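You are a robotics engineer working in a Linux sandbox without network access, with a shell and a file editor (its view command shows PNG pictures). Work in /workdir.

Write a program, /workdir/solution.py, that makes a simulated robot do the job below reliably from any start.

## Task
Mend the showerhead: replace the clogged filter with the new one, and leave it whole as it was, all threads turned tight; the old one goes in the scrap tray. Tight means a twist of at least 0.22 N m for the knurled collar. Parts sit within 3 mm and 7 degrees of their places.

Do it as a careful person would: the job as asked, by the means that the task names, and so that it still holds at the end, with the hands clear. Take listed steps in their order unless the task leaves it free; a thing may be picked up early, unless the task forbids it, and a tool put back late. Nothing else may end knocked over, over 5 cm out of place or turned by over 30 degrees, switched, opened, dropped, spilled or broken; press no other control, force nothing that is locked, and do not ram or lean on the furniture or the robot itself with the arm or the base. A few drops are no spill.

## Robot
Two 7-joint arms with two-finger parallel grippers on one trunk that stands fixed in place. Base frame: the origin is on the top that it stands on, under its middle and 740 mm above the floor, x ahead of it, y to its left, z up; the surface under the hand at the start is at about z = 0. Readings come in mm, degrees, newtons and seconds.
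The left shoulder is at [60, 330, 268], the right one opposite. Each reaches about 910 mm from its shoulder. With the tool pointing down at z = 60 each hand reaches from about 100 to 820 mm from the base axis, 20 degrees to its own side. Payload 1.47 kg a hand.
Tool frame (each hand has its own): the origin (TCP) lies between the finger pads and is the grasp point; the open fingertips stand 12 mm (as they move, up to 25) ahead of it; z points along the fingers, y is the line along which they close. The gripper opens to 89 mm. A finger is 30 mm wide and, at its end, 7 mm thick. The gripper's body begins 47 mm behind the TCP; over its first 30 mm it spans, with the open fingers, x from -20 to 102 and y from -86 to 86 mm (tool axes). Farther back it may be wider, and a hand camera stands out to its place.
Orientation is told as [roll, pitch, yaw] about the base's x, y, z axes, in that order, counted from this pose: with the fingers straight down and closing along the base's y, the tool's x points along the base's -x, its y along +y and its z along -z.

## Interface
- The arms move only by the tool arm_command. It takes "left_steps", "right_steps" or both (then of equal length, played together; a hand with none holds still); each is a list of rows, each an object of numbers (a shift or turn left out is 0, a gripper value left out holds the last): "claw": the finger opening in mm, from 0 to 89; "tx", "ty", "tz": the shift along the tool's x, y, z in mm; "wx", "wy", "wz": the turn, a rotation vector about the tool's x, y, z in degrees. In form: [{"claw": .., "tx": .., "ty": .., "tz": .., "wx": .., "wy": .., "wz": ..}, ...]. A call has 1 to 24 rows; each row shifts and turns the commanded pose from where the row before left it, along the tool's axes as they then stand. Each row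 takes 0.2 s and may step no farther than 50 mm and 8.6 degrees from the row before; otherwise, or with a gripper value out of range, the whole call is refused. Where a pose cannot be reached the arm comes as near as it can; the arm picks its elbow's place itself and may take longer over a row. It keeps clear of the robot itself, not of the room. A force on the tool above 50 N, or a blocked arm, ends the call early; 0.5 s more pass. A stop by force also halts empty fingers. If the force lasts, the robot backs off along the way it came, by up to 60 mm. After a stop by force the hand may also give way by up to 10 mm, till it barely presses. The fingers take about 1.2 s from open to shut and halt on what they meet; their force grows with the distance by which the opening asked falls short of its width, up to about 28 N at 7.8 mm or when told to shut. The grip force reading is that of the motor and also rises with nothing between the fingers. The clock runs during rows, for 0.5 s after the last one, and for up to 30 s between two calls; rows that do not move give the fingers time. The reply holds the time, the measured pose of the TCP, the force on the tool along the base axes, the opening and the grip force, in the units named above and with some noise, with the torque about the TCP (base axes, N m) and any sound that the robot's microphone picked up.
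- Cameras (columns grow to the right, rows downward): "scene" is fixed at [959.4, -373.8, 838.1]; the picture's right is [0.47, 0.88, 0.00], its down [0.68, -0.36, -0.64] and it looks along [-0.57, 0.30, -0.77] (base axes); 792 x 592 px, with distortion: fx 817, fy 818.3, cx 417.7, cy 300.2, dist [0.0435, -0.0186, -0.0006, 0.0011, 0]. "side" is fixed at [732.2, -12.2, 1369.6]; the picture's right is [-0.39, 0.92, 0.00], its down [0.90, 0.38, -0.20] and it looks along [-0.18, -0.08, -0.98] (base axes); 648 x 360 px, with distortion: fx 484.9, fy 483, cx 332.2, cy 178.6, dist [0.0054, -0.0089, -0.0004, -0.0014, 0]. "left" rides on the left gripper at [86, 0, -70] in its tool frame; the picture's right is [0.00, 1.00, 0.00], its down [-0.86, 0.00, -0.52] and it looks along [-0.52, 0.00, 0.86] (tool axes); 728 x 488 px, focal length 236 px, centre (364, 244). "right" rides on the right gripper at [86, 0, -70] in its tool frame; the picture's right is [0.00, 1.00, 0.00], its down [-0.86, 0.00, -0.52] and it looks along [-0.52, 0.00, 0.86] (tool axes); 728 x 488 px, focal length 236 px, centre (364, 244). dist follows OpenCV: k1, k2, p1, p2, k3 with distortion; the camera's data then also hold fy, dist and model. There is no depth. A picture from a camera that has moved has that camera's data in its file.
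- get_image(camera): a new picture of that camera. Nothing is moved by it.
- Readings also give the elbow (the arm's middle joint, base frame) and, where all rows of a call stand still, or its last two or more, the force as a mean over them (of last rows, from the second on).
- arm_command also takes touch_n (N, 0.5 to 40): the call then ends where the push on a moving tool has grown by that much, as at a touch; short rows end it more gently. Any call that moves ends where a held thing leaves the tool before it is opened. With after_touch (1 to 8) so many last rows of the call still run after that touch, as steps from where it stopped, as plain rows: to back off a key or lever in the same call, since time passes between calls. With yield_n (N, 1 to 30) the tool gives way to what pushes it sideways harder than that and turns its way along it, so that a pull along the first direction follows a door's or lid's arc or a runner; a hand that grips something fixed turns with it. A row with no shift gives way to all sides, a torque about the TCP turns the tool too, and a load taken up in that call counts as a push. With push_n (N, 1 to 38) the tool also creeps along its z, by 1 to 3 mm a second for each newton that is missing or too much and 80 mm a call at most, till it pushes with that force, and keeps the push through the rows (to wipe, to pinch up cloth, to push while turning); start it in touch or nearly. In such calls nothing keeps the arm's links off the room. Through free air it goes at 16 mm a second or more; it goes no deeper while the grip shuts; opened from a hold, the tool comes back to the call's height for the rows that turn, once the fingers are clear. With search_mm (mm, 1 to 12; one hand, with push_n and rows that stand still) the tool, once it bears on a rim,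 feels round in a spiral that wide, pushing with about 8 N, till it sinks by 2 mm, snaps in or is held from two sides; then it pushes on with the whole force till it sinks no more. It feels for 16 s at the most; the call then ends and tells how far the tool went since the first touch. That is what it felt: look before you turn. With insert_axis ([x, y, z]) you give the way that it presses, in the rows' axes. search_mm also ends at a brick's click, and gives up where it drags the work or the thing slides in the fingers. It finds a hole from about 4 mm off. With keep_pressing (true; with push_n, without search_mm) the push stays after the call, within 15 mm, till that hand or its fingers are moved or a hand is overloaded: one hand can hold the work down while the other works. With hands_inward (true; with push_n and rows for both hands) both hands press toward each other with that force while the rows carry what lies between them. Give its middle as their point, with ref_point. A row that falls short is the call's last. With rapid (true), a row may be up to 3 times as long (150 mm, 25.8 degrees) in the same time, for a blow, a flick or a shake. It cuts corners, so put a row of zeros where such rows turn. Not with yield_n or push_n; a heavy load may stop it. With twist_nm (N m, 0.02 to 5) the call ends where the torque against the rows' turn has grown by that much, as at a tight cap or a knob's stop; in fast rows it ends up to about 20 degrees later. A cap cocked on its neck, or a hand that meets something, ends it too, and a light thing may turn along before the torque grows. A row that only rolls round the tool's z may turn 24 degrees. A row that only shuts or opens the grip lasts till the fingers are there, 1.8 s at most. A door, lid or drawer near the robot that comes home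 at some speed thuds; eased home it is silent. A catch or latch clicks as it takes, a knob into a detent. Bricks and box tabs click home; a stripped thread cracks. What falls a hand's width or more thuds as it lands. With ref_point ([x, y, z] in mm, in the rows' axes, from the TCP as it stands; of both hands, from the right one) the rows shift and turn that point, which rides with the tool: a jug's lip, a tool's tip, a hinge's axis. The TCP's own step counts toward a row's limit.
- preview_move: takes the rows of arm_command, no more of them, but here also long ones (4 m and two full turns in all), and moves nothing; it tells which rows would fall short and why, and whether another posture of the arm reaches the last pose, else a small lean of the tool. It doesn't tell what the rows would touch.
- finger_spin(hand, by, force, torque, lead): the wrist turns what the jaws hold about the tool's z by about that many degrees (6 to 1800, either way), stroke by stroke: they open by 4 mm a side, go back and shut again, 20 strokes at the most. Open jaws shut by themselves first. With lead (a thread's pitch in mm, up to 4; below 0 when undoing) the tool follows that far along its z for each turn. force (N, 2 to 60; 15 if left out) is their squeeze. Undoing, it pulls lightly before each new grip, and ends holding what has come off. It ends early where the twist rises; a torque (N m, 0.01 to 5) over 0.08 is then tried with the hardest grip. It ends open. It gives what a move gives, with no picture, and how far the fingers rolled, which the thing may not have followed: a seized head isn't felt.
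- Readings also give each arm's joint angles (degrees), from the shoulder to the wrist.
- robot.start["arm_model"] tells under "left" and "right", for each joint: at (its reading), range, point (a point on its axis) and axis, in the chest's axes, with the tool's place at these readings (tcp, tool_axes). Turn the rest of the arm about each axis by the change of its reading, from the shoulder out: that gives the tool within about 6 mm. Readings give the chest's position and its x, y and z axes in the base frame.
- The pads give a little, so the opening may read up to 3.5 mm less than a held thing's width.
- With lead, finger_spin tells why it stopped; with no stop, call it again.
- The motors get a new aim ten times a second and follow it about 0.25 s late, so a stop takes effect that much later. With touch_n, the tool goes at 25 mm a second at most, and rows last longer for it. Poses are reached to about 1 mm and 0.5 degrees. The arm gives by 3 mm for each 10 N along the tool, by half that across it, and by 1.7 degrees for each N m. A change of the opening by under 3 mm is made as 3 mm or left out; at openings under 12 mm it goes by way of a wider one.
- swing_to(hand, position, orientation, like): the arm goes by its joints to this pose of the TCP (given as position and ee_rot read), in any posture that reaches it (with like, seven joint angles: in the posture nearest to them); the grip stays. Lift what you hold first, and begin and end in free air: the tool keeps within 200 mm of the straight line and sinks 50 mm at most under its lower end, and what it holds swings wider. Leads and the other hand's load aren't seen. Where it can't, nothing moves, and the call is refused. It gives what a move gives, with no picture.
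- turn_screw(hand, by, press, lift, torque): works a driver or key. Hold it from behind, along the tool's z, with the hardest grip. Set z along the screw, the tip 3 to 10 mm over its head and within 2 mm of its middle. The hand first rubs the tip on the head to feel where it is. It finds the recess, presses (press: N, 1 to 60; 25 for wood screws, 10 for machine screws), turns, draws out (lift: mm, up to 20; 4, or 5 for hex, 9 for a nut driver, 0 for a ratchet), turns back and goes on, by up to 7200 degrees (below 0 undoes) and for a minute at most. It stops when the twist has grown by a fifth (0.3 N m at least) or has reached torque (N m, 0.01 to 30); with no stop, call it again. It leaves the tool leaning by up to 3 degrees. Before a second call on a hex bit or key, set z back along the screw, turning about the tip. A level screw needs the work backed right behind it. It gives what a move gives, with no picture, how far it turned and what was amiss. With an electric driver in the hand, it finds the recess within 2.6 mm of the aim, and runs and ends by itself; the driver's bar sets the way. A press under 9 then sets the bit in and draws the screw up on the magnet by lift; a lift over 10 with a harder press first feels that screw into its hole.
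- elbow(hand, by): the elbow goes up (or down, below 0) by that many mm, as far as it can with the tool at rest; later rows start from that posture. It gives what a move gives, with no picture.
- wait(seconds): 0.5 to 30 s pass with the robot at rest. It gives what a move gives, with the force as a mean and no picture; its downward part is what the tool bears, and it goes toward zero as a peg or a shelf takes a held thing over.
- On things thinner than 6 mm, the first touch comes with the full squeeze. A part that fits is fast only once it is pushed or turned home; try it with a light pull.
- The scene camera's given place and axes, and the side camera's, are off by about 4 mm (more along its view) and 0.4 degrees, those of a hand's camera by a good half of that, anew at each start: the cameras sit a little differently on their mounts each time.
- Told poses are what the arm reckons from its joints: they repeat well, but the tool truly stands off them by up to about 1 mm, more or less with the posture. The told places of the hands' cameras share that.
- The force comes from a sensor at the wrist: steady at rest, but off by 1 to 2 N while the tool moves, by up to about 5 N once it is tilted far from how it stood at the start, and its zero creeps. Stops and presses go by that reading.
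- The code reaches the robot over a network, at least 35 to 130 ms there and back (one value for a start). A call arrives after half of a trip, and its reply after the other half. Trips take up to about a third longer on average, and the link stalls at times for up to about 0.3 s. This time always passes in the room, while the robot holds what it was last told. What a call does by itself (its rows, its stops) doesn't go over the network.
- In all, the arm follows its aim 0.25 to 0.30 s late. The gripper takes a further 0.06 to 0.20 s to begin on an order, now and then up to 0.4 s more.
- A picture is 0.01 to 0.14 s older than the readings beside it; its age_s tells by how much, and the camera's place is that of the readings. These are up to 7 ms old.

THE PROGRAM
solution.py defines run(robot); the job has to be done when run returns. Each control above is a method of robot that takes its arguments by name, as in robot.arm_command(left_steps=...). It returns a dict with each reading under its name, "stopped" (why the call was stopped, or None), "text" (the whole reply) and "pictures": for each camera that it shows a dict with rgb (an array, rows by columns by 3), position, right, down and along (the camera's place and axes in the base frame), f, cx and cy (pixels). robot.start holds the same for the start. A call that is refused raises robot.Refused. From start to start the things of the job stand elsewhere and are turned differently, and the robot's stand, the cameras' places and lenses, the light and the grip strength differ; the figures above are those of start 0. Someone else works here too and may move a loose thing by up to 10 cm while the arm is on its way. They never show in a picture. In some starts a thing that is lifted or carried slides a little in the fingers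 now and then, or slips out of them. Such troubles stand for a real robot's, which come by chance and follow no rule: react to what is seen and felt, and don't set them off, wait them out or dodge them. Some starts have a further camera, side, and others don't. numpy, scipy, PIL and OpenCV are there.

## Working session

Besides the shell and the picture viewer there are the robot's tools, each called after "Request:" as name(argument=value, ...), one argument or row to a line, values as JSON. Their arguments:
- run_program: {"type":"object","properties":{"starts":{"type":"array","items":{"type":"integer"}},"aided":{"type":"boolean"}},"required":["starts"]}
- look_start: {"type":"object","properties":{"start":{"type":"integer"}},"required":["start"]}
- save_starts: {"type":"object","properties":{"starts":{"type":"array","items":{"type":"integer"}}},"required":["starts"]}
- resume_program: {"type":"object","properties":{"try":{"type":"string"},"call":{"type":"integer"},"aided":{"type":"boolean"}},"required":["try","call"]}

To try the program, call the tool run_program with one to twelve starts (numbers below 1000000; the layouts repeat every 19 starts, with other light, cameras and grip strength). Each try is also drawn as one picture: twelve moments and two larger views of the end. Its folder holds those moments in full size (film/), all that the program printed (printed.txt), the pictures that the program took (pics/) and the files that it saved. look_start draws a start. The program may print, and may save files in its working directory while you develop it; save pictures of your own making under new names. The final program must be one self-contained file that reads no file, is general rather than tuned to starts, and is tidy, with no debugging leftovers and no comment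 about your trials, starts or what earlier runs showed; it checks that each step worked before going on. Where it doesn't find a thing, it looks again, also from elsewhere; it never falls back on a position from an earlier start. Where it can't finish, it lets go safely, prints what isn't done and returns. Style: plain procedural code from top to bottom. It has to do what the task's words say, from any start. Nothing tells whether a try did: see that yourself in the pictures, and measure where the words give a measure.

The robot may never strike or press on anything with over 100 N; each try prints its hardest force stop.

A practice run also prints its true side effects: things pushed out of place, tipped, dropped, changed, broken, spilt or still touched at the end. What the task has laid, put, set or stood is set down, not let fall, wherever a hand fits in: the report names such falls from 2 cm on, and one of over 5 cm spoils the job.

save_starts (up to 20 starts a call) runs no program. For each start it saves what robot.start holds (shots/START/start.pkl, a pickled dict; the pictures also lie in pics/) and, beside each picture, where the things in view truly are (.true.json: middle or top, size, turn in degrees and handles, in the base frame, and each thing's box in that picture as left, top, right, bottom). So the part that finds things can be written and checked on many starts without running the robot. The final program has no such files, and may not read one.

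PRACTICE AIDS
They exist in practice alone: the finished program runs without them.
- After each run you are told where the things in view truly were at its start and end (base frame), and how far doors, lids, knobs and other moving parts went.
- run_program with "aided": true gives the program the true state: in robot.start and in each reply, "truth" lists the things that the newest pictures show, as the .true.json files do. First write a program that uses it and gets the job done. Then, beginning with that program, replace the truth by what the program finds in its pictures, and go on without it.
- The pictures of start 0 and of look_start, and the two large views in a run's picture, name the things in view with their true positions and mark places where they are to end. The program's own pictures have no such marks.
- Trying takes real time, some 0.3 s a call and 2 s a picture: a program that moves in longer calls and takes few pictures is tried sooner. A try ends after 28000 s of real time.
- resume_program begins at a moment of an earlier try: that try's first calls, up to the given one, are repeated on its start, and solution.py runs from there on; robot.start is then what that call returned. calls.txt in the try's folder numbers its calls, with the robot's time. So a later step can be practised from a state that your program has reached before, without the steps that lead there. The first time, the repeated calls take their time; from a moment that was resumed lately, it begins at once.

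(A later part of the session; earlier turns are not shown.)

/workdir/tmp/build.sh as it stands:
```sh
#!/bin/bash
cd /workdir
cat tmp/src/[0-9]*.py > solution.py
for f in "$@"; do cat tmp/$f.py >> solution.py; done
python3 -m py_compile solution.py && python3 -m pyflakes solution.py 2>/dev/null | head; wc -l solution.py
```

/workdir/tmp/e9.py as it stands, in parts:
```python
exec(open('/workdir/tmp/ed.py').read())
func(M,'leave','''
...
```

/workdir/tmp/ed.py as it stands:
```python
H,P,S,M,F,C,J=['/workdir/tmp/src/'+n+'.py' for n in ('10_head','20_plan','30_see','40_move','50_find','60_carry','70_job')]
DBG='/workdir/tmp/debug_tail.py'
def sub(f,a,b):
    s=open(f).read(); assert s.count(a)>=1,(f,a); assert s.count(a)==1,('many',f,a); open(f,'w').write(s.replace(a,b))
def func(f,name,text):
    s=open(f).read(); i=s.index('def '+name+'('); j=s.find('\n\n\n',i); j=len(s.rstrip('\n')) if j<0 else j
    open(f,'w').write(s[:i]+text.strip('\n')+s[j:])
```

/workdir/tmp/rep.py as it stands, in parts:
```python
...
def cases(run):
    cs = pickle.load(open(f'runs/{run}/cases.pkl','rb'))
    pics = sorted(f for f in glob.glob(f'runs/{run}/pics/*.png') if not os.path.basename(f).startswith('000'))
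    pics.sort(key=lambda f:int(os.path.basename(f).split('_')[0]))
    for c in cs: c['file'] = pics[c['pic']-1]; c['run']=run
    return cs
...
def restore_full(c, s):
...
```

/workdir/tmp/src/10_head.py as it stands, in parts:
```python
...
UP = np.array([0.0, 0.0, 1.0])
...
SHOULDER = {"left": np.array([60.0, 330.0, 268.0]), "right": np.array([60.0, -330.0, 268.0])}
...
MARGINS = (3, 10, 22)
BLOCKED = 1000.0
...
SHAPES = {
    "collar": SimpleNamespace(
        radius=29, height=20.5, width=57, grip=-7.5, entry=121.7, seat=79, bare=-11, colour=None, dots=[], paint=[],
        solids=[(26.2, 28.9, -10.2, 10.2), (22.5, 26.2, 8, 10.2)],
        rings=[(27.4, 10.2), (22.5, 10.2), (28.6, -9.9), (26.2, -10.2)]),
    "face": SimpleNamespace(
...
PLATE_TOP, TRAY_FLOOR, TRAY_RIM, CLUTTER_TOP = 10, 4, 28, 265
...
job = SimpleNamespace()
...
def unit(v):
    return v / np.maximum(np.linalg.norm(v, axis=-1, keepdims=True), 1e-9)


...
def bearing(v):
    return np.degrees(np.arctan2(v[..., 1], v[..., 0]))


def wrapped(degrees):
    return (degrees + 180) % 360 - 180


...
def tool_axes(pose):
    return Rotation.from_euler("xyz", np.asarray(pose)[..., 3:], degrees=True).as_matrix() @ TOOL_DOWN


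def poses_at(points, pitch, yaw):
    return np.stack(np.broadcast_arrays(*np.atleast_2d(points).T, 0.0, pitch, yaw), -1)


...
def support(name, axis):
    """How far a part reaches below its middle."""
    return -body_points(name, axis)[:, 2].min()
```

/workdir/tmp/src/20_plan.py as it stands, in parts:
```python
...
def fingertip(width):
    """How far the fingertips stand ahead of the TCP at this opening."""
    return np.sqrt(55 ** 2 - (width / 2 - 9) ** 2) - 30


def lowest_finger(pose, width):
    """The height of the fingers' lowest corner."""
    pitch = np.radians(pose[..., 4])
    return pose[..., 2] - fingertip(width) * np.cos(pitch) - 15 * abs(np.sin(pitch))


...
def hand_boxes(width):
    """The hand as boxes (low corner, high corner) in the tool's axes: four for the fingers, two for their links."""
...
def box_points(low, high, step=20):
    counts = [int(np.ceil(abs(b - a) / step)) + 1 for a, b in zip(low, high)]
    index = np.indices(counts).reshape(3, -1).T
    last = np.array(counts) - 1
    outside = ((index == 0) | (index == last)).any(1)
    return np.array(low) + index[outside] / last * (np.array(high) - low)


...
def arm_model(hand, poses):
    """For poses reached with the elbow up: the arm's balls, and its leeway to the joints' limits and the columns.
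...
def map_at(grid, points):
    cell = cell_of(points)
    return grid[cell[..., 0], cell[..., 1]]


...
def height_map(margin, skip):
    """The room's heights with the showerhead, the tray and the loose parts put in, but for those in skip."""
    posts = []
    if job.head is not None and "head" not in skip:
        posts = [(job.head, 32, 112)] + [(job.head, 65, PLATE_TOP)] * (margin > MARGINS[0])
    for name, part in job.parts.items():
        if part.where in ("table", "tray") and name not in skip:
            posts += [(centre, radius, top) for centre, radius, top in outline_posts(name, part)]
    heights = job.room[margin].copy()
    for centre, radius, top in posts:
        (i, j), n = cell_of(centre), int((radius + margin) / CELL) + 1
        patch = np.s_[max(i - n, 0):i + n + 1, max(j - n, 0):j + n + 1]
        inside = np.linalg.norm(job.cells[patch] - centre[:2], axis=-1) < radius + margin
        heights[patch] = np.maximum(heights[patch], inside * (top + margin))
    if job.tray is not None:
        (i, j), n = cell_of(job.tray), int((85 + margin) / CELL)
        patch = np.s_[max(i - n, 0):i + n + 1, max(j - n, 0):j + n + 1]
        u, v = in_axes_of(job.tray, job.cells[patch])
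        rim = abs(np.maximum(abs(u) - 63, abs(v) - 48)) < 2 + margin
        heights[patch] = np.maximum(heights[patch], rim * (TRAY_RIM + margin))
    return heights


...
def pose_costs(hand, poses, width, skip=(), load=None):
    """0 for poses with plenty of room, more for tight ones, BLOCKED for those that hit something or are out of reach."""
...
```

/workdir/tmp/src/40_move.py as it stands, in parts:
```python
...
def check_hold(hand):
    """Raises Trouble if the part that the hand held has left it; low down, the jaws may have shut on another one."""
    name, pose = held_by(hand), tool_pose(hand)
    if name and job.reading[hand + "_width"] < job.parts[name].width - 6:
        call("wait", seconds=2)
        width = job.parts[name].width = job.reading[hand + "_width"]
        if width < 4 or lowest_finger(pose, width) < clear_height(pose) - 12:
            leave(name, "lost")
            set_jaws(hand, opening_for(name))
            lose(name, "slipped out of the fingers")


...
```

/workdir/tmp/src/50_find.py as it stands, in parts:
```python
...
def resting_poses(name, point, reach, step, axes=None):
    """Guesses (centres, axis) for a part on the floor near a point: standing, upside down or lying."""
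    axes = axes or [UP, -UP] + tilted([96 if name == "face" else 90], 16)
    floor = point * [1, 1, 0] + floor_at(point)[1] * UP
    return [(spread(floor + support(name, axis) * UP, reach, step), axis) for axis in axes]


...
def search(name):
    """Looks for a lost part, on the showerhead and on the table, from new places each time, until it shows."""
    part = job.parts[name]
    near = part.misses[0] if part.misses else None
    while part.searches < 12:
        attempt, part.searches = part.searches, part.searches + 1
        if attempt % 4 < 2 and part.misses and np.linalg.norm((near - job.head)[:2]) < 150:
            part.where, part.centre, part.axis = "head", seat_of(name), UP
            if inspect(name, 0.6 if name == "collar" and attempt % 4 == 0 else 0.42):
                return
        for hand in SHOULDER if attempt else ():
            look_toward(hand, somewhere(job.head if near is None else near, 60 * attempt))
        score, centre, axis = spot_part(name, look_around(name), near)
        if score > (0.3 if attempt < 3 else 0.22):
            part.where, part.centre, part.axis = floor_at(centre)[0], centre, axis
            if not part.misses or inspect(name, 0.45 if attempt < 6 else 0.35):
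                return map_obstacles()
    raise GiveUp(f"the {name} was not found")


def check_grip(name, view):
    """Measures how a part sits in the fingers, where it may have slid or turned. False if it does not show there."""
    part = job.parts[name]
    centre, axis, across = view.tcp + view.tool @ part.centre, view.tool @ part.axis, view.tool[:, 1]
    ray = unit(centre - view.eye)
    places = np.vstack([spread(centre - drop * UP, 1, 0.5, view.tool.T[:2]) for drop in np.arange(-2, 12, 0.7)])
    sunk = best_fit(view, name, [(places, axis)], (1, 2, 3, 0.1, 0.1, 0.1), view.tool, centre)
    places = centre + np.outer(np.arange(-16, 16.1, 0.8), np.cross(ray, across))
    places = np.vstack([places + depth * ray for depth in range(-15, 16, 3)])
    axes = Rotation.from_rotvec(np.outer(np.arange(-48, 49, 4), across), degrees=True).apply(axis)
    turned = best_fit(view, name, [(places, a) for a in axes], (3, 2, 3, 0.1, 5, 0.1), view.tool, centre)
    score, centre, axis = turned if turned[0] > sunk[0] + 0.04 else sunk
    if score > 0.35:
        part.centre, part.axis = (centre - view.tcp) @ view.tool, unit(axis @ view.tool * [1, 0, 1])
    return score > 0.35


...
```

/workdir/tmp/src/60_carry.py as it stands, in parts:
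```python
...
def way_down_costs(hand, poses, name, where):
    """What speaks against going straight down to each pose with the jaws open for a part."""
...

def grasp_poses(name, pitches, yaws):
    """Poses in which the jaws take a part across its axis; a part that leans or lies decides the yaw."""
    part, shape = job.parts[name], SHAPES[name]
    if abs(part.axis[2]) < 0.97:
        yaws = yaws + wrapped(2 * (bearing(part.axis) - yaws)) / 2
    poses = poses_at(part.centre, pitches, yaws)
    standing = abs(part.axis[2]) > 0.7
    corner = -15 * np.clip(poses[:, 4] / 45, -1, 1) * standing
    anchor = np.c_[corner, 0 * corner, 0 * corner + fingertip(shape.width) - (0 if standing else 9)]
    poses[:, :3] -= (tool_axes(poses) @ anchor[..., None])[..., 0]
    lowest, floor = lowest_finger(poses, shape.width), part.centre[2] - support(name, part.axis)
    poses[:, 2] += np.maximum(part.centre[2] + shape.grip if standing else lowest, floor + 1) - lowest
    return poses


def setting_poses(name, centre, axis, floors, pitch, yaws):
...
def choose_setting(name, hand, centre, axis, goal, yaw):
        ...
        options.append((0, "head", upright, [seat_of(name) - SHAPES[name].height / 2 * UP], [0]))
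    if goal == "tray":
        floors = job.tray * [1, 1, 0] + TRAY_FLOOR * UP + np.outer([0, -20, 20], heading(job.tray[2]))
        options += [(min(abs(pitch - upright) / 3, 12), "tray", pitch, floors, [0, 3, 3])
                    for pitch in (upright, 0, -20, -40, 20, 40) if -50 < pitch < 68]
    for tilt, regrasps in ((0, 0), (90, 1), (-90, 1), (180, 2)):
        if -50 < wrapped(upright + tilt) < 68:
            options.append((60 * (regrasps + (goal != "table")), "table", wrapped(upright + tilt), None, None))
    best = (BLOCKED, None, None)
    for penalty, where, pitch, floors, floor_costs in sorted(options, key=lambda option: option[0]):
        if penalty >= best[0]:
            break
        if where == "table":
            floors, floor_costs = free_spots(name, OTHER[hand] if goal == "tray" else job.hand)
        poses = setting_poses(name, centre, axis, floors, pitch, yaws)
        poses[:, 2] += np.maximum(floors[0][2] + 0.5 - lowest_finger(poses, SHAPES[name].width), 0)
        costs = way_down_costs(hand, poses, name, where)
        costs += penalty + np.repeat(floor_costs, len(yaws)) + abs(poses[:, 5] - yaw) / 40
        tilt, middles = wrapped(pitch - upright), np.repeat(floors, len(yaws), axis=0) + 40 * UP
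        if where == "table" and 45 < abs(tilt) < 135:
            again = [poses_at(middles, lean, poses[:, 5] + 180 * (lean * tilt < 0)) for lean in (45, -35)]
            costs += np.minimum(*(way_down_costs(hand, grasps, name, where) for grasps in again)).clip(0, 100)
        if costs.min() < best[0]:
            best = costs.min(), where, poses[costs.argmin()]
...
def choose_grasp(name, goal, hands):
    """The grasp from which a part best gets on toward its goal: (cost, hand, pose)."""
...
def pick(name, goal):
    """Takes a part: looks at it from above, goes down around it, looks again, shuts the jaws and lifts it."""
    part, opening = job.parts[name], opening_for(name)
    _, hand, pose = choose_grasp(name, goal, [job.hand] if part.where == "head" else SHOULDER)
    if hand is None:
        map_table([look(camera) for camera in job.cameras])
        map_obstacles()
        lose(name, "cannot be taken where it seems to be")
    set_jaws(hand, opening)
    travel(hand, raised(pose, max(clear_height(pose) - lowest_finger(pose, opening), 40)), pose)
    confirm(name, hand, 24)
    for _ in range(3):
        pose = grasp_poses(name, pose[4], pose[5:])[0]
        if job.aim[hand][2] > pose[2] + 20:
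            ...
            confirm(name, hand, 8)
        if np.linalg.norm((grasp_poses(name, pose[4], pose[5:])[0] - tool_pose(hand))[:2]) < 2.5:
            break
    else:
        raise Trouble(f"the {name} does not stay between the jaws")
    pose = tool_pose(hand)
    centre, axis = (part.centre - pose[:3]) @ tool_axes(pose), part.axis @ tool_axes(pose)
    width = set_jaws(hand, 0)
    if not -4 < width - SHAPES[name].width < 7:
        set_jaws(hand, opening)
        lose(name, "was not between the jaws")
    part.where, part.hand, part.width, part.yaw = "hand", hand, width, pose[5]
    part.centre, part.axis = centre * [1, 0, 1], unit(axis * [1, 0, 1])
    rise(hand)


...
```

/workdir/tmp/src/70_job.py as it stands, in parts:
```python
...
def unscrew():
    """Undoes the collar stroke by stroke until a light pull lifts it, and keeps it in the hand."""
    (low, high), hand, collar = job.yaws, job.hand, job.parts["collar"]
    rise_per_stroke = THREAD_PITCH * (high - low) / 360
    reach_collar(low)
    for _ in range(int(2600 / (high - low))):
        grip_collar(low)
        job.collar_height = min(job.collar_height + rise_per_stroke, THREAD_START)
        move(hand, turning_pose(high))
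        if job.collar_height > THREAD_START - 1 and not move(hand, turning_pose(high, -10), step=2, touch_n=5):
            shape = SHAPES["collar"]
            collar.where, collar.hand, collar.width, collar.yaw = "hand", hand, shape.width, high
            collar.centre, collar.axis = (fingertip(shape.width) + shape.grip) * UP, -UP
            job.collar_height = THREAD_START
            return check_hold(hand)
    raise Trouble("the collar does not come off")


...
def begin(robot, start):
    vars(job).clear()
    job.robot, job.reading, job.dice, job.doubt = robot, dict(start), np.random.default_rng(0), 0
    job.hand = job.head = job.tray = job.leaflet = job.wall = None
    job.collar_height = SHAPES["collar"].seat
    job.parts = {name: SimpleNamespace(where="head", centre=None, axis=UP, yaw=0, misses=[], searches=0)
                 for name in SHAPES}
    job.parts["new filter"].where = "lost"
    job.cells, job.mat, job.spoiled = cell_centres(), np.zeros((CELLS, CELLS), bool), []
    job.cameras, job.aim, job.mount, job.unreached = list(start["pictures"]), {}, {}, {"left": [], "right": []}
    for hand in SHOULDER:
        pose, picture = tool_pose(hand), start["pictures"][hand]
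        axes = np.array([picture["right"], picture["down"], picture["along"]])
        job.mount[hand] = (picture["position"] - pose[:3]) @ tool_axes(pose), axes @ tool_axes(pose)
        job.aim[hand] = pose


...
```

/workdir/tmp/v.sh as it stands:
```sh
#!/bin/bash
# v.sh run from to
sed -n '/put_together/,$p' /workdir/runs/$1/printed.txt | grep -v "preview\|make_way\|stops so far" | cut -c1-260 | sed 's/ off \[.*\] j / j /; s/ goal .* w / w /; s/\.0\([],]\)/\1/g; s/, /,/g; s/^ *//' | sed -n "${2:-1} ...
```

View /workdir/tmp/a.png

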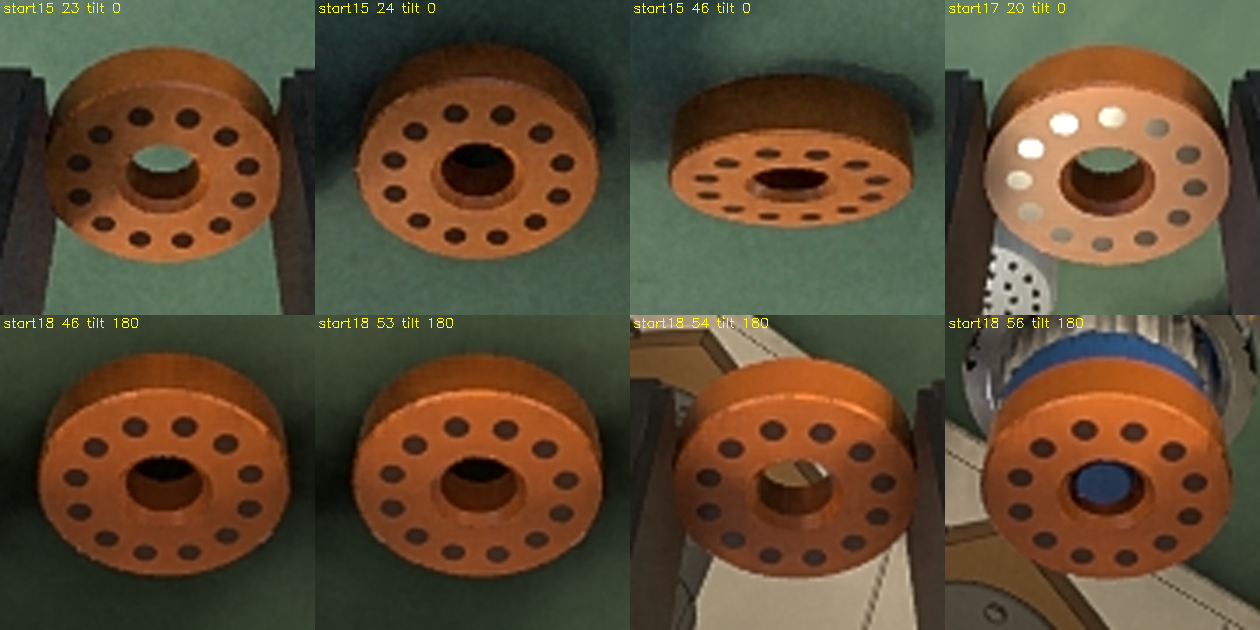

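```bash
cd /workdir; cat > tmp/e10.py <<'EOF'
exec(open('/workdir/tmp/ed.py').read())
sub(F,"[UP, -UP] + tilted","[UP] + [-UP] * (name != \"disc\") + tilted")
func(C,'opening_for','''
def grip_width(name):
    """A part's width between the pads: across its axis, or along it if it is taken by its ends."""
    return SHAPES[name].height if job.parts[name].by_ends else SHAPES[name].width


def opening_for(name):
    return grip_width(name) + 19


def squared_up(name, axis):
    """A part's axis, in the tool's axes, as the shut jaws set it."""
    return unit(axis * ([0, 1, 0] if job.parts[name].by_ends else [1, 0, 1]))
''')
func(C,'grasp_poses','''
def grasp_poses(name, pitches, yaws):
    """Poses in which the jaws take a part; one that leans or lies decides the yaw."""
    part, width = job.parts[name], grip_width(name)
    if abs(part.axis[2]) < 0.97:
        yaws = yaws + wrapped(2 * (bearing(part.axis) + 90 * part.by_ends - yaws)) / 2
    poses = poses_at(part.centre, pitches, yaws)
    standing = abs(part.axis[2]) > 0.7
    corner = -15 * np.clip(poses[:, 4] / 45, -1, 1) * standing
    anchor = np.c_[corner, 0 * corner, 0 * corner + fingertip(width) - (0 if standing else 9)]
    poses[:, :3] -= (tool_axes(poses) @ anchor[..., None])[..., 0]
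    lowest, floor = lowest_finger(poses, width), part.centre[2] - support(name, part.axis)
    poses[:, 2] += np.maximum(part.centre[2] + SHAPES[name].grip if standing else lowest, floor + 1) - lowest
    return poses
''')
sub(C,'''    best = (BLOCKED, None, None)
    for penalty, where, pitch, floors, floor_costs in sorted''','''    if job.parts[name].by_ends:
        upright, options = 0, [(0, "table", 0, None, None)]
    best = (BLOCKED, None, None)
    for penalty, where, pitch, floors, floor_costs in sorted''')
sub(C,"lowest_finger(poses, SHAPES[name].width), 0)","lowest_finger(poses, grip_width(name)), 0)")
sub(C,'''    part, opening = job.parts[name], opening_for(name)
    _, hand, pose = choose_grasp(name, goal, [job.hand] if part.where == "head" else SHOULDER)
    if hand is None:
''','''    part = job.parts[name]
    part.by_ends = False
    _, hand, pose = choose_grasp(name, goal, [job.hand] if part.where == "head" else SHOULDER)
    if hand is None and abs(part.axis[2]) < 0.4:
        part.by_ends = True
        _, hand, pose = choose_grasp(name, goal, SHOULDER)
    opening = opening_for(name)
    if hand is None:
''')
sub(C,'''    """Takes a part: looks at it from above, goes down around it, looks again, shuts the jaws and lifts it."""
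''','''    """Takes a part: looks at it from above, goes down around it, looks again, shuts the jaws and lifts it.

    A part that lies where the hand has no room across it is taken by its ends, only to be laid somewhere else.
    """
''')
sub(C,"if not -4 < width - SHAPES[name].width < 7:","if not -4 < width - grip_width(name) < 7:")
sub(C,"centre * [1, 0, 1], unit(axis * [1, 0, 1])","centre * [1, 0, 1], squared_up(name, axis)")
sub(F,"unit(axis @ view.tool * [1, 0, 1])","squared_up(name, axis @ view.tool)")
sub(J,'''    job.parts = {name: SimpleNamespace(where="head", centre=None, axis=UP, yaw=0, misses=[], searches=0)
''','''    job.parts = {name: SimpleNamespace(where="head", centre=None, axis=UP, yaw=0, by_ends=False, misses=[], searches=0)
''')
sub(J,"collar.where, collar.hand, collar.width, collar.yaw = \"hand\", hand, shape.width, high","collar.where, collar.hand, collar.width, collar.yaw, collar.by_ends = \"hand\", hand, shape.width, high, False")
EOF
python3 tmp/e10.py; cat tmp/mk_resume.py tmp/resume_tail.py; grep -n "c21[5-9]\|c22[0-4]" runs/028_start0/printed.txt | cut -c1-200
```

```text
# usage: mk_resume.py RUN PIC yaw0 yaw1 'python statements'
import sys,pickle,base64,zlib
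run,pic=sys.argv[1],int(sys.argv[2])
c=[c for c in pickle.load(open(f'runs/{run}/cases.pkl','rb')) if c['pic']==pic][0]
st={k:v for k,v in c['state'].items() if k not in('reading','aim')}
b=base64.b64encode(zlib.compress(pickle.dumps(st))).decode()
open('tmp/resume_tail.py','w').write(f'''
import base64 as _b, zlib as _z
def _run(robot):
    start = dict(robot.wait(seconds=0.5)); start["pictures"] = {{}}
    for cam in ("scene", "left", "right", "side"):
        try: start["pictures"][cam] = robot.get_image(camera=cam)["pictures"][cam]
        except robot.Refused: pass
    begin(robot, start)
    vars(job).update(_pickle.loads(_z.decompress(_b.b64decode("{b}"))))
    job.yaws = np.array([{sys.argv[3]}, {sys.argv[4]}], float)
    look_around(); map_obstacles()
    {sys.argv[5] if len(sys.argv)>5 else 'pass'}
    try: persist(12, put_together)
    except GiveUp as e: print("Stopped", e)
    withdraw()
''')

import base64 as _b, zlib as _z
def _run(robot):
    start = dict(robot.wait(seconds=0.5)); start["pictures"] = {}
    for cam in ("scene", "left", "right", "side"):
        try: start["pictures"][cam] = robot.get_image(camera=cam)["pictures"][cam]
        except robot.Refused: pass
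    begin(robot, start)
    vars(job).update(_pickle.loads(_z.decompress(_b.b64decode("eJxrYJl6kI0BDGqnaPSwFiQWlRRPATHZkvNzchKLpvSwllQWpBZP6eEPzswtyEn1S8xNLS5ITE6dMnmKZhBYKWt5RmpRKkhlYlIOkGZLTs0rAQmI5ZXmFlTqxSfnF6Xq5ZbmlGQmFhUlVk7p4YkvSk3OzysuKSpNLgEa1MMKVjmlhz0vBaJk8hRvhtYpzoxJU9qnBE3R8Gb0Zm6dksHfw5oCcg5IC1OaxZTODogscw+jzRQ/Pz+v/0AAJrwZSqYkdTpLgL12oNIBTDekH0gDAxWHKUDpHpbEisziKRl8GYIgyzKEka2ShmnGAB/swZqZKxPLp2Tw9LAVJyeCAmrylAwJVEdlyGA6yZkD7IC26ANT2oCqethyM4uLgcEbi8cZb44seBArUO9wfsKpZuWc1ANfORT4NnyG+CGxhyUjMS8FGIJFmekZJUC6PDOlJGOKu4MvxLWlQG+mgaIrgw0SXRmcQC2piSlTMrhxW/lc4//Esv8VDrqn0jQPrQw6oMsT8+c2bwTYygwF3Pr+qzS/UDWIsa8zEdvJ6Bixf26s7sxf/9+DQyxDPUMzQ8eZwxgEmhMhAZBhCPS5ZYZVhrW7g+sBuItTMouTkVycYY/PsYvq7dfXsFY6tD8weW/YFnTgvvTrrkWJkQQdu2bCquUxG9zt5yku2DH/g5f9uxMu+/6hORYSW1gc69hzBgjOAh3LlZ+TopCWmVOSWoQSyCWgdIzP3Zv5Uloj/Foc7kdGiW38lXBgR+3ei4u/ORB0t/y+It3OKa373RM/Gq/wbt2/t2+uvhSauyHpHZu74cmCKy+1HNPd+IP6t+3PhQoslQ7H3Z4cmjcn6ID6HsYPd6qCCDo5j1nhxqVbHvanj5nbr/lpt1/r1nTN/2hOnjUTCCrxObkU6DicVmQb3U03BSZZrv6mjcmHgw7AsivYijQCmTygBVJCMCRC9D1IhZQQ7DmpiWk5qSWECgmZMoj+hAgInVMG0c+am1+aVwIuJVlyUtPwmRP/7acvZ0Kow8nj3PPW8lywB5vjEHgA7H5MXd7MbWB9Ho9eZ6/pv+dof+JD9ExQ4ZRoFGqgtdJ5f3TdPfeLaa/3z2Od7GFdr2m/y5OHSbv9wX5t04ydmkA6NiZGVN3Zy/660CfH82mvwVEBNNIKtwunPnrh8XdzqEPKIa3kon3f9md84OO6lELYhRjF5ze2+Bk+ofuhNu8/vmtHL9sHt/1zFinv/AN0GYyG+CQYzYWlPbyQqik+IxVc5HmHghJKqR4Af3iRHg=="))))
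    job.yaws = np.array([-200, -80], float)
    look_around(); map_obstacles()
    pass
    try: persist(12, put_together)
    except GiveUp as e: print("Stopped", e)
    withdraw()
79:   spot [c215 p46 t397] new filter 0.53 ([319.0, -39.0, 17.5], [0.38, 0.92, 0.0])
80:   travel [c218 p46 t406] right [319.0, -39.0, 153.0, 0.0, 0.0, 340.0] off [-0.2, -0.4, 0.0, 0.0, -0.1, -0.0] j [30.0, -10.0, 18.0, 140.0, 4.0, 49.0, -115.0] elb 15
81:   sight [c220 p47 t407] new filter right [0.53, 0.63] table [319.8, -40.1, 17.8] [0.33, 0.94, -0.04] TRUE [321.0, -40.0, 17.0] tilt 91 yaw 176.0
82:   LOSE [c224 p51 t407] new filter cannot be taken where it seems to be [] [319.8, -40.1, 17.8] TRUE [321.0, -40.0, 17.0] tilt 91 yaw 176.0
```

```bash
cd /workdir; grep -m1 "   hand " runs/028_start0/printed.txt; sed -n 218,222p runs/028_start0/calls.txt; python3 tmp/mk_resume.py 028_start0 47 160 280 '[setattr(p, "by_ends", False) for p in job.parts.values()]; job.parts["new filter"].axis = np.array([0.33,0.94,0])'; tmp/build.sh debug_tail resume_tail
```

```text
   hand right [160. 280.] [100.0, 340.0]
218 406.1 s arm_command
219 407.3 s wait
220 407.4 s get_image
221 412.2 s get_image
222 412.8 s get_image
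1724 solution.py
```

Request:
resume_program(
  try="028_start0",
  call=220,
  aided=true,
)

```text
start 0: the program ran to its end; ended at 691 s after 176 calls; force stops 0; side effects: none; picture: runs/029_start0/film.png
truly, at the start (base frame, mm): new filter middle [269.0, -78.0, 30.0], turned 75.0 degrees; spray face middle [400.0, -75.0, 96.0], turned 0.0 degrees; knurled collar middle [400.0, -75.0, 79.0], turned 0.0 degrees; scrap tray top [696.0, -2.0, 4.0], turned -7.0 degrees; leaflet middle [284.0, 122.0, 133.0], turned 6.0 degrees
truly, at the end (base frame, mm): new filter middle [321.0, -40.0, 17.0], turned 176.0 degrees; diffuser disc middle [532.0, -81.0, 5.0], turned -7.0 degrees; spray face middle [375.0, -195.0, 15.0], turned 0.0 degrees; knurled collar middle [496.0, -172.0, 10.0], turned 115.0 degrees; clogged filter middle [700.0, -4.0, 34.0], turned 20.0 degrees; scrap tray top [696.0, -2.0, 4.0], turned -7.0 degrees; scrap tray middle [696.0, -2.0, 14.0], turned -7.0 degrees; tape measure middle [681.0, 295.0, 33.0], turned 87.0 degrees; small spray bottle trigger middle [911.0, 345.0, 180.0], turned to -0.0 degrees (shut 0.0, open 20.0)
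truly, parts that move: small spray bottle trigger turns from 0 (shut) to 20 (open) degrees: -0 at the start, -0 to -0 on the way, -0 at the end
 new filter is not where it was expected [0.11, 0.21] [399.3, -74.8, 74.0] TRUE [321.0, -40.0, 17.0] tilt 91 yaw 176.0
   travel [c130 p55 t604] left [460.0, 80.0, 420.0, 0.0, 0.0, -146.0] off [0.1, -0.1, 0.2, 0.1, 0.1, 0.0] j [43.0, 2.0, -11.0, 83.0, 0.0, 95.0, 66.0] elb 1
   travel [c133 p55 t611] right [360.0, -80.0, 340.0, 0.0, 0.0, 99.0] off [0.1, -0.1, -0.2, 0.1, 0.1, 0.1] j [26.0, -17.0, 11.0, 116.0, 3.0, 81.0, 118.0] elb 19
   spot [c137 p59 t611] new filter 0.17 ([317.0, -41.0, 17.5], [0.38, 0.92, 0.0])
   travel [c141 p59 t624] right [399.0, -75.0, 153.0, 0.0, 0.0, 280.0] off [0.0, 0.1, 0.1, -0.1, 0.1, -0.1] j [43.0, -3.0, -6.0, 133.0, -0.0, 50.0, -63.0] elb 2
   LOSE [c143 p60 t625] new filter is not where it was expected [0.12, 0.24] [399.3, -74.8, 74.0] TRUE [321.0, -40.0, 17.0] tilt 91 yaw 176.0
   travel [c146 p60 t634] left [610.0, 80.0, 340.0, 0.0, 0.0, 11.0] off [-0.1, -0.1, -0.5, 0.1, 0.1, -0.0] j [22.0, 29.0, 4.0, 59.0, -2.0, 92.0, -144.0] elb 3
   travel [c150 p60 t646] right [-240.0, -130.0, 340.0, 0.0, 0.0, 89.0] off [0.0, 0.0, 0.0, 0.0, 0.0, 0.0] j [126.0, -24.0, 16.0, 121.0, 6.0, 82.0, -129.0] elb 40
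   spot [c154 p64 t646] new filter 0.15 ([318.0, -47.0, 17.5], [0.38, 0.92, 0.0])
   travel [c157 p64 t658] left [360.0, 30.0, 340.0, 0.0, 0.0, -129.0] off [0.3, 0.1, 0.0, 0.0, 0.0, -0.0] j [46.0, -11.0, -1.0, 110.0, -0.0, 81.0, 96.0] elb 1
   travel [c160 p64 t667] right [60.0, 20.0, 340.0, 0.0, 0.0, 46.0] off [0.4, 0.0, 0.4, -0.1, 0.0, -0.2] j [107.0, -26.0, -13.0, 122.0, -6.0, 83.0, -130.0] elb 35
   spot [c164 p68 t667] new filter 0.17 ([321.0, -41.0, 17.5], [0.38, 0.92, 0.0])
   travel [c166 p68 t674] left [360.0, 30.0, 340.0, 0.0, 0.0, -103.0] off [0.1, -0.2, -0.1, 0.0, 0.0, -0.0] j [43.0, -11.0, 2.0, 110.0, 0.0, 81.0, 122.0] elb 2
      preview: right hand would fall short: row 10, 11, 12, 13, 14, 15, 16, 17, 18, 19, 20, 21, 22, 23, 24 (row 10: the arm would meet the other arm; short by 21.0 mm and 12.0 degrees; another posture of the arm reaches the last pose)
   make_way left [560.0, 230.0, 420.0, 0.0, -0.0, -118.0] j [24.0, 10.0, -16.0, 73.0, 3.0, 97.0, 71.0] elb [158.9, 301.1, 547.1]
   travel [c172 p68 t690] right [610.0, -80.0, 340.0, 0.0, 0.0, 60.0] off [0.4, -0.1, -0.5, 0.1, 0.1, -0.1] j [46.0, 34.0, -38.0, 58.0, 20.0, 94.0, 135.0] elb 43
   spot [c176 p72 t690] new filter 0.18 ([299.0, -93.0, 17.5], [0.38, 0.92, 0.0])
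Stopped the new filter was not found
== [c176 p72 t690] get_clear [] cpu 89
END [c176 p72 t690] cpu 89
```

```bash
cd /workdir; head -14 runs/029_start0/printed.txt | cut -c1-220; ls runs/029_start0/pics | grep png | head -20 | tr '\n' ' '; python3 - <<'EOF'
import cv2,numpy as np,glob,pickle
exec(open('/workdir/tmp/rep.py').read())
c=[c for c in cases('028_start0') if c['pic']==47][0]
im=cv2.imread(c['file']); cv2.imwrite('tmp/a.png',im)
restore_full(c,0)
job.unreached={'left':[],'right':[]}
for p in job.parts.values(): p.by_ends=False
p=job.parts['new filter']; p.axis=np.array([.33,.94,0]); p.centre=np.array([320,-40,17.5]); p.where='table'
print(job.leaflet)
for e in (False,True):
  p.by_ends=e
  for pitch in (0,15,-15,30,-30,45,-40,55):
    poses=grasp_poses('new filter',pitch,np.array([0.,180]))
    print(e,pitch,poses[:,5].round(),[way_down_costs(h,poses,'new filter','table').round() for h in SHOULDER], pose_costs('right',poses,opening_for('new filter'),('new filter','head')).round())
EOF
```

```text
== [c9 p8 t409] put_together [] cpu 3
   LOSE [c13 p12 t409] new filter cannot be taken where it seems to be [] [319.0, -39.0, 17.5] TRUE [321.0, -40.0, 17.0] tilt 91 yaw 176.0
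Trouble: the new filter cannot be taken where it seems to be.
   travel [c17 p12 t424] right [399.0, -75.0, 153.0, 0.0, 0.0, 100.0] off [-0.3, 0.4, 0.2, 0.0, -0.1, -0.1] j [10.0, -3.0, 27.0, 133.0, 2.0, 50.0, 115.0] elb 8
   LOSE [c19 p13 t425] new filter is not where it was expected [0.13, 0.19] [399.3, -74.8, 74.0] TRUE [321.0, -40.0, 17.0] tilt 91 yaw 176.0
   travel [c21 p13 t430] left [460.0, 80.0, 420.0, 0.0, 0.0, -129.0] off [0.2, 0.1, 0.1, 0.1, 0.0, 0.1] j [43.0, 2.0, -11.0, 83.0, 0.0, 95.0, 83.0] elb 2
   travel [c23 p13 t433] right [460.0, -180.0, 340.0, 0.0, 0.0, 152.0] off [0.4, 0.4, 0.0, -0.1, -0.1, 0.1] j [7.0, -10.0, 12.0, 109.0, 2.0, 81.0, 46.0] elb 10
   spot [c27 p17 t433] new filter 0.34 ([317.0, -37.0, 17.5], [0.38, 0.92, 0.0])
   travel [c31 p17 t446] right [317.0, -37.0, 153.0, 0.0, 0.0, 340.0] off [-0.5, -0.1, -0.2, -0.2, -0.1, 0.1] j [36.0, -10.0, 13.0, 140.0, 2.0, 49.0, -113.0] elb 11
   sight [c33 p18 t447] new filter right [0.55, 0.64] table [319.8, -39.5, 17.5] [0.33, 0.94, -0.0] TRUE [321.0, -40.0, 17.0] tilt 91 yaw 176.0
   LOSE [c37 p22 t447] new filter cannot be taken where it seems to be [] [319.8, -39.5, 17.5] TRUE [321.0, -40.0, 17.0] tilt 91 yaw 176.0
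Trouble: the new filter cannot be taken where it seems to be.
   travel [c39 p22 t456] left [460.0, 80.0, 420.0, 0.0, 0.0, -152.0] off [0.1, 0.0, -0.1, 0.1, -0.1, 0.0] j [42.0, 2.0, -10.0, 83.0, 0.0, 95.0, 60.0] elb 2
   travel [c42 p22 t464] right [510.0, -280.0, 340.0, 0.0, 0.0, 128.0] off [-0.2, -0.2, 0.0, 0.0, -0.1, -0.2] j [-2.0, -5.0, 8.0, 104.0, 1.0, 81.0, 58.0] elb 3
258_right.png 260_scene.png 261_left.png 262_right.png 263_side.png 264_scene.png 265_left.png 266_right.png 267_side.png 268_scene.png 269_left.png 270_right.png 271_side.png 277_right.png 282_scene.png 283_left.png 284_right.png 285_side.png 291_right.png 292_scene.png [286.25 120.     6.25]
False 0 [ 71. 251.] [array([1000., 1000.]), array([1000., 1000.])] [3. 5.]
False 15 [ 71. 251.] [array([1002., 1002.]), array([1002., 1002.])] [5. 3.]
False -15 [ 71. 251.] [array([1002., 1002.]), array([1002., 1002.])] [   3. 1000.]
False 30 [ 71. 251.] [array([1005., 1005.]), array([1005., 1005.])] [1000. 1000.]
False -30 [ 71. 251.] [array([1005., 1005.]), array([1005., 1005.])] [1000. 1000.]
False 45 [ 71. 251.] [array([1008., 1008.]), array([1008., 1008.])] [1000. 1000.]
False -40 [ 71. 251.] [array([1007., 1007.]), array([1007., 1007.])] [1000. 1000.]
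False 55 [ 71. 251.] [array([1009., 1009.]), array([1009., 1009.])] [1000. 1000.]
True 0 [-19. 161.] [array([1000., 1000.]), array([1000., 1000.])] [5. 5.]
True 15 [-19. 161.] [array([1002., 1002.]), array([1002., 1002.])] [   2. 1000.]
True -15 [-19. 161.] [array([1002., 1002.]), array([1002., 1002.])] [1000.    1.]
True 30 [-19. 161.] [array([1005., 1005.]), array([1005., 1005.])] [   3. 1000.]
True -30 [-19. 161.] [array([1005., 1005.]), array([1005., 1005.])] [1000.    1.]
True 45 [-19. 161.] [array([1008., 1008.]), array([1008., 1008.])] [   4. 1000.]
True -40 [-19. 161.] [array([1007., 1007.]), array([1007., 1007.])] [1000. 1000.]
True 55 [-19. 161.] [array([1009., 1009.]), array([1009., 1009.])] [   4. 1000.]
```

View /workdir/tmp/a.png

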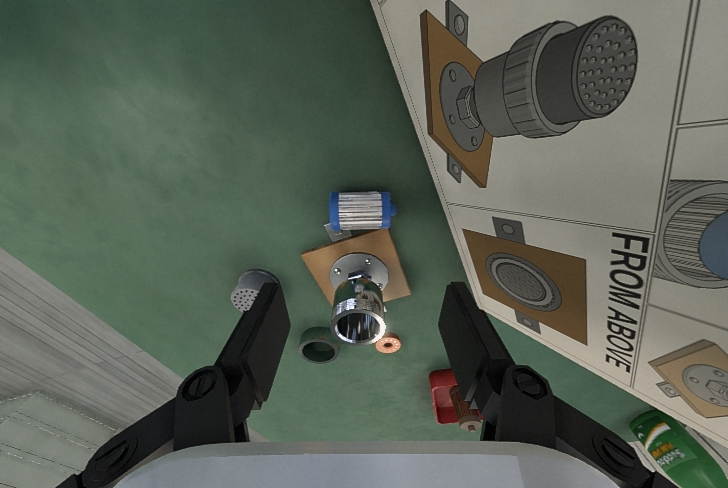

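```bash
cd /workdir; cat > tmp/t_why.py <<'EOF'
def why(hand,pose,width,skip):
    poses=pose[None]; balls,leeway=arm_model(hand,poses); out=[f'leeway {leeway[0]:.0f}']
    links=balls[:,5:11]
    out.append(f"links {(links[...,2]-np.maximum(map_at(job.room[55],links),75)).round()[0]}")
    for k,box in enumerate(hand_boxes(width)):
        p=pose[:3]+box_points(*box)@tool_axes(pose).T
        h=map_at(height_map(3,skip),p); bad=(h>0)&(p[:,2]<h)
        if bad.any() or p[:,2].min()<(-2 if k<4 else 5): out.append(f'box{k} low {p[:,2].min():.0f} {p[bad][:1].round()} h {h[bad][:1]}')
    return '; '.join(out)
EOF
python3 - <<'EOF'
exec(open('/workdir/tmp/rep.py').read()); exec(open('/workdir/tmp/t_why.py').read())
c=[c for c in cases('028_start0') if c['pic']==47][0]
restore_full(c,0)
job.unreached={'left':[],'right':[]}
for p in job.parts.values(): p.by_ends=False
p=job.parts['new filter']; p.axis=np.array([.33,.94,0]); p.centre=np.array([320,-40,17.5]); p.where='table'
p.by_ends=True
for pitch in (0,15,-15,30,-30):
    for pose in grasp_poses('new filter',pitch,np.array([0.,180])):
        print(pose.round(),why('right',pose,79,('new filter',)))
EOF
```

```text
[320. -40.  29.   0.   0. -19.] leeway 18; links [444. 372. 291. 201. 201. 201.]; box8 low 104 [[369. -81. 104.]] h [115.]
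[320. -40.  29.   0.   0. 161.] leeway 26; links [444. 372. 291. 201. 201. 201.]; box7 low 87 [[389. -47. 105.]] h [115.]
[323. -41.  29.   0.  15. -19.] leeway 10; links [442. 373. 286. 197. 211. 193.]; box6 low 73 [[372. -79. 109.]] h [115.]; box8 low 86 [[393. -89. 102.]] h [115.]
[317. -39.  29.   0.  15. 161.] leeway 21; links [443. 370. 298. 209. 191. 166.]; box5 low 53 [[321.  46.  53.]] h [56.162746]; box7 low 93 [[386. -46. 107.]] h [115.]
[317. -39.  29.   0. -15. -19.] leeway 26; links [443. 370. 298. 209. 191. 166.]; box4 low 53 [[321.  46.  53.]] h [56.162746]
[323. -41.  29.   0. -15. 161.] leeway 27; links [442. 373. 286. 197. 211. 193.]; box6 low 73 [[385. -42. 109.]] h [115.]; box7 low 58 [[373. -59. 111.]] h [115.]
[326. -42.  28.   0.  30. -19.] leeway 6; links [430. 361. 273. 185. 205. 167.]; box5 low 44 [[372. -92.  97.]] h [115.]; box6 low 57 [[ 395. -107.  107.]] h [115.]; box8 low 63 [[418. -98.  92.]] h [115.]
[314. -38.  28.   0.  30. 161.] leeway 12; links [439. 365. 298. 210. 183.  94.]; box5 low 44 [[306.  51.  57.]] h [66.05505]
[314. -38.  28.   0. -30. -19.] leeway 26; links [439. 365. 298. 210. 183.  94.]; box4 low 44 [[306.  51.  57.]] h [66.05505]
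[326. -42.  28.   0. -30. 161.] leeway 30; links [430. 361. 273. 185. 205. 167.]; box4 low 44 [[372. -92.  97.]] h [115.]; box6 low 57 [[414. -53. 107.]] h [115.]; box7 low 26 [[407. -54. 108.]] h [115.]
```

```bash
cd /workdir; python3 - <<'EOF'
exec(open('/workdir/tmp/ed.py').read())
sub(P,'''        posts = [(job.head, 32, 112)] + [(job.head, 65, PLATE_TOP)] * (margin > MARGINS[0])
''','''        filled = any(part.where == "head" for part in job.parts.values())
        posts = [(job.head, 32, 112 if filled else 82)] + [(job.head, 65, PLATE_TOP)] * (margin > MARGINS[0])
''')
EOF
tmp/build.sh debug_tail resume_tail
```

```text
1725 solution.py
```

Request:
resume_program(
  try="028_start0",
  call=220,
  aided=true,
)

```text
start 0: the program ran to its end; ended at 820 s after 222 calls; force stops 0; side effects: none; picture: runs/030_start0/film.png
truly, at the start (base frame, mm): new filter middle [269.0, -78.0, 30.0], turned 75.0 degrees; spray face middle [400.0, -75.0, 96.0], turned 0.0 degrees; knurled collar middle [400.0, -75.0, 79.0], turned 0.0 degrees; scrap tray top [696.0, -2.0, 4.0], turned -7.0 degrees; leaflet middle [284.0, 122.0, 133.0], turned 6.0 degrees
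truly, at the end (base frame, mm): new filter middle [401.0, -75.0, 74.0], turned 123.0 degrees; diffuser disc middle [400.0, -75.0, 102.0], turned -6.0 degrees; spray face middle [400.0, -75.0, 96.0], turned -3.0 degrees; knurled collar middle [400.0, -75.0, 79.0], turned 141.0 degrees; clogged filter middle [700.0, -4.0, 34.0], turned 20.0 degrees; scrap tray top [696.0, -2.0, 4.0], turned -7.0 degrees; tape measure middle [681.0, 295.0, 33.0], turned 87.0 degrees; scrap tray middle [696.0, -2.0, 14.0], turned -7.0 degrees; leaflet middle [284.0, 122.0, 133.0], turned 6.0 degrees
2.0, 0.0, -0.2, -140.2] F [-0.1, -0.1, 4.1] T [0.04, -0.27, -0.03] w 43.7 [399.9, -74.7, 94.0]
   sight [c154 p37 t660] face right [0.76, 0.76] head [400.0, -74.7, 96.3] [0.0, -0.0, 1.0] TRUE [400.0, -75.0, 96.0] tilt 0 yaw -2.0
   travel [c158 p37 t669] right [495.0, -171.0, 92.0, 0.0, 0.0, -80.0] off [0.1, -0.5, -0.3, -0.1, -0.1, -0.1] j [29.0, 11.0, -9.0, 128.0, 2.0, 41.0, -81.0] elb 9
   sight [c160 p38 t670] collar right [0.76] table [494.9, -170.7, 10.2] [0.0, 0.01, 1.0] TRUE [496.0, -172.0, 10.0] tilt 0 yaw 115.0
      move [c162 p38 t676] False [494.7, -170.9, 24.2, 0.1, 0.2, -80.3] goal [494.9, -170.7, 24.2, 0.0, 0.0, -80.0] F [-1.1, -0.3, 0.6] T [0.03, -0.17, -0.03] w 76.4 
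   sight [c164 p39 t677] collar right [0.75] table [495.2, -170.9, 10.2] [0.0, 0.0, 1.0] TRUE [496.0, -172.0, 10.0] tilt 0 yaw 115.0
   travel [c168 p39 t684] right [434.0, -104.0, 152.0, 0.0, 0.0, -40.0] off [-0.6, -0.2, -0.1, 0.0, -0.1, -0.1] j [35.0, -1.0, -4.0, 131.0, 0.0, 50.0, -109.0] elb 1
   grip  [c170 p40 t686] collar [0.76, 0.75] in hand [-0.4, -0.1, 14.4] 0.4 change [-0.3, -0.1, 0.3] -> [433.0, -104.8, 137.9] TRUE [434.0, -105.0, 138.0] tilt 0 yaw 155.0
   sight [c172 p41 t688] face right [0.8, 0.8] head [398.8, -75.1, 96.2] [0.01, 0.0, 1.0] TRUE [400.0, -75.0, 96.0] tilt 0 yaw -2.0
      move [c174 p41 t698] True [398.9, -74.6, 98.9, -0.1, 0.6, -40.5] goal [399.1, -74.5, 95.3, 0.0, 0.4, -40.3] F [-1.0, -0.2, 1.2] T [-0.05, -0.16, -0.04] w 55.9 [399.0, -74.9, 84.5]
   sight [c177 p42 t700] collar right [0.64, 0.64] head [398.8, -74.6, 84.9] [-0.0, 0.0, 1.0] TRUE [400.0, -75.0, 85.0] tilt 0 yaw 155.0
   travel [c181 p42 t707] right [399.0, -75.0, 154.0, 0.0, 0.0, 280.0] off [0.0, 0.0, 0.2, -0.1, 0.1, -0.1] j [35.0, -3.0, 2.0, 133.0, 0.0, 50.0, -63.0] elb 1
      move [c182 p42 t710] False [399.1, -74.7, 98.7, -0.1, 0.1, -80.0] goal [399.3, -74.8, 98.9, 0.0, 0.0, 280.0] F [-1.2, 0.1, 0.6] T [-0.02, -0.18, -0.02] w 68.4 
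      move [c212 p42 t806] True [399.2, -74.7, 92.6, 0.0, 0.0, -83.3] goal [399.3, -74.8, 91.3, 0.0, 0.0, 160.0] F [-1.5, -1.0, 1.3] T [-0.01, -0.17, -0.1] w 56.4 
   down True [0.66] 79 [398.8 -74.6  78.5] TRUE [400.0, -75.0, 79.0] tilt 0 yaw 141.0 TRUE [400.0, -75.0, 96.0] tilt 0 yaw -3.0
The collar is tightened with 0.59 N m.
== [c220 p43 t815] get_clear [] cpu 77
   travel [c222 p43 t820] right [560.0, -130.0, 340.0, 0.0, 0.0, 161.0] off [0.2, 0.4, -0.2, 0.0, -0.2, 0.0] j [13.0, 13.0, 10.0, 83.0, -2.0, 85.0, 42.0] elb 7
END [c222 p43 t820] cpu 77
```

```bash
cd /workdir; tmp/v.sh 030_start0 1 34
```

```text
== [c9 p8 t409] put_together [] cpu 3
travel [c12 p8 t416] right [319,-39,144,0,0,-19] j [30,-9,18,141,4,47,-115] elb 14
sight [c14 p9 t417] new filter right [0.53,0.61] table [319.8,-39.5,17.5] [0.32,0.95,-0] TRUE [321,-40,17] tilt 91 yaw 176.0
move [c16 p9 t427] False [320,-38.8,29.1,0,0,-18.5] w 79.3 
sight [c18 p10 t428] new filter right [0.68] table [321.1,-39.7,17.3] [0.32,0.95,-0.01] TRUE [321,-40,17] tilt 91 yaw 176.0
travel [c22 p10 t436] right [278,-74,105,0,0,-18] j [32,-14,19,154,7,40,-117] elb 23
grip  [c24 p11 t438] new filter [0.49,0.5] in hand [-1.1,0.9,12.5] 0.0 change [0.3,0.9,0.5] -> [279,-73.1,92] TRUE [280,-74,92] tilt 91 yaw 171.0
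move [c26 p11 t444] True [277.9,-74.3,29.5,0,0,-18.5] w 59.5 [279.2,-73.8,17]
sight [c29 p12 t446] new filter right [0.63,0.63] table [278.7,-73.8,17.4] [0.35,0.93,-0.01] TRUE [280,-75,17] tilt 91 yaw 170.0
travel [c33 p12 t460] right [279,-74,97,0,0,-111] j [20,-14,30,154,11,39,-28] elb 37
sight [c35 p13 t462] new filter right [0.78] table [279.6,-73,17.4] [0.31,0.95,-0.01] TRUE [280,-75,17] tilt 91 yaw 170.0
move [c37 p13 t467] False [279.6,-72.8,31.7,-0.1,-0.1,-108.3] w 53.6 
sight [c39 p14 t468] new filter right [0.78] table [279.8,-73.6,17.1] [0.31,0.95,-0.01] TRUE [280,-75,17] tilt 91 yaw 170.0
travel [c43 p14 t476] right [279,-146,107,0,1,-68] j [25,-26,16,163,11,43,-80] elb 35
grip  [c45 p15 t477] new filter [0.76,0.76] in hand [-0.8,0.2,15.4] 90.7 change [0,0.2,0.6] -> [279.8,-146.5,91.7] TRUE [281,-147,92] tilt 91 yaw -156.0
move [c47 p15 t483] True [279,-146,32.5,0.2,0.7,-68] w 34.8 [279.4,-146.5,17.1]
sight [c50 p16 t486] new filter right [0.76] table [279.5,-146,17.3] [-0.37,0.93,-0.01] TRUE [281,-147,17] tilt 91 yaw -151.0
travel [c54 p16 t498] right [277,-139,102,0,-30,-68] j [16,-12,42,151,-20,57,-42] elb 42
sight [c56 p17 t499] new filter right [0.9] table [278.9,-145.3,17.2] [-0.37,0.93,-0.01] TRUE [281,-147,17] tilt 91 yaw -151.0
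move [c58 p17 t505] False [276.6,-138,30.4,0.1,-29.8,-68.2] w 54.1 
sight [c60 p18 t507] new filter right [0.85] table [280.1,-146.7,16.8] [-0.37,0.93,-0.02] TRUE [281,-147,17] tilt 91 yaw -151.0
travel [c64 p18 t516] right [620,-136,114,0,61,-68] j [-6,50,9,77,49,86,-130] elb 18
grip  [c66 p19 t517] new filter [0.78,0.91] in hand [-0.7,0.3,21.8] 52.4 change [0.4,0.3,5.4] -> [613.6,-118,102.6] TRUE [616,-123,104] tilt 1 yaw 123.0
Trouble: the new filter has slid in the fingers.
travel [c69 p19 t522] right [621,-139,119,0,52,-68] j [-3,45,6,80,44,81,-127] elb 12
grip  [c71 p20 t523] new filter [0.99,0.87] in hand [-0.8,0.3,22] 52.4 change [-0.1,0,0.2] -> [615.2,-122.6,104.9] TRUE [618,-128,108] tilt 9 yaw 124.0
move [c73 p20 t530] True [622.5,-138.2,43.5,-0.1,52.4,-68.1] w 34.8 [616.4,-122.4,29.4]
sight [c76 p21 t532] new filter right [1.03] table [617.5,-130.7,29.9] [0,-0,1] TRUE [618,-131,30] tilt 0 yaw 123.0
travel [c80 p21 t540] right [617,-131,103,0,0,-68] j [26,31,-7,96,5,53,-95] elb 13
sight [c82 p22 t541] new filter right [0.77] table [616.9,-130.5,30] [0,0,1] TRUE [618,-131,30] tilt 0 yaw 123.0
move [c84 p22 t546] False [617.2,-130.6,63.4,0.1,0.1,-68.3] w 53.6 
sight [c86 p23 t547] new filter right [0.84] table [617.3,-131.2,29.9] [0,0,1] TRUE [618,-131,30] tilt 0 yaw 123.0
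travel [c90 p23 t555] right [416,-116,192,0,0,-68] j [34,-8,-3,132,-0,56,-80] elb 2
grip  [c92 p24 t556] new filter [0.72,0.73] in hand [-0.5,-0.2,33.8] 0.1 change [0.1,-0.2,0.1] -> [415.7,-116.7,157.6] TRUE [416,-117,158] tilt 0 yaw 123.0
```

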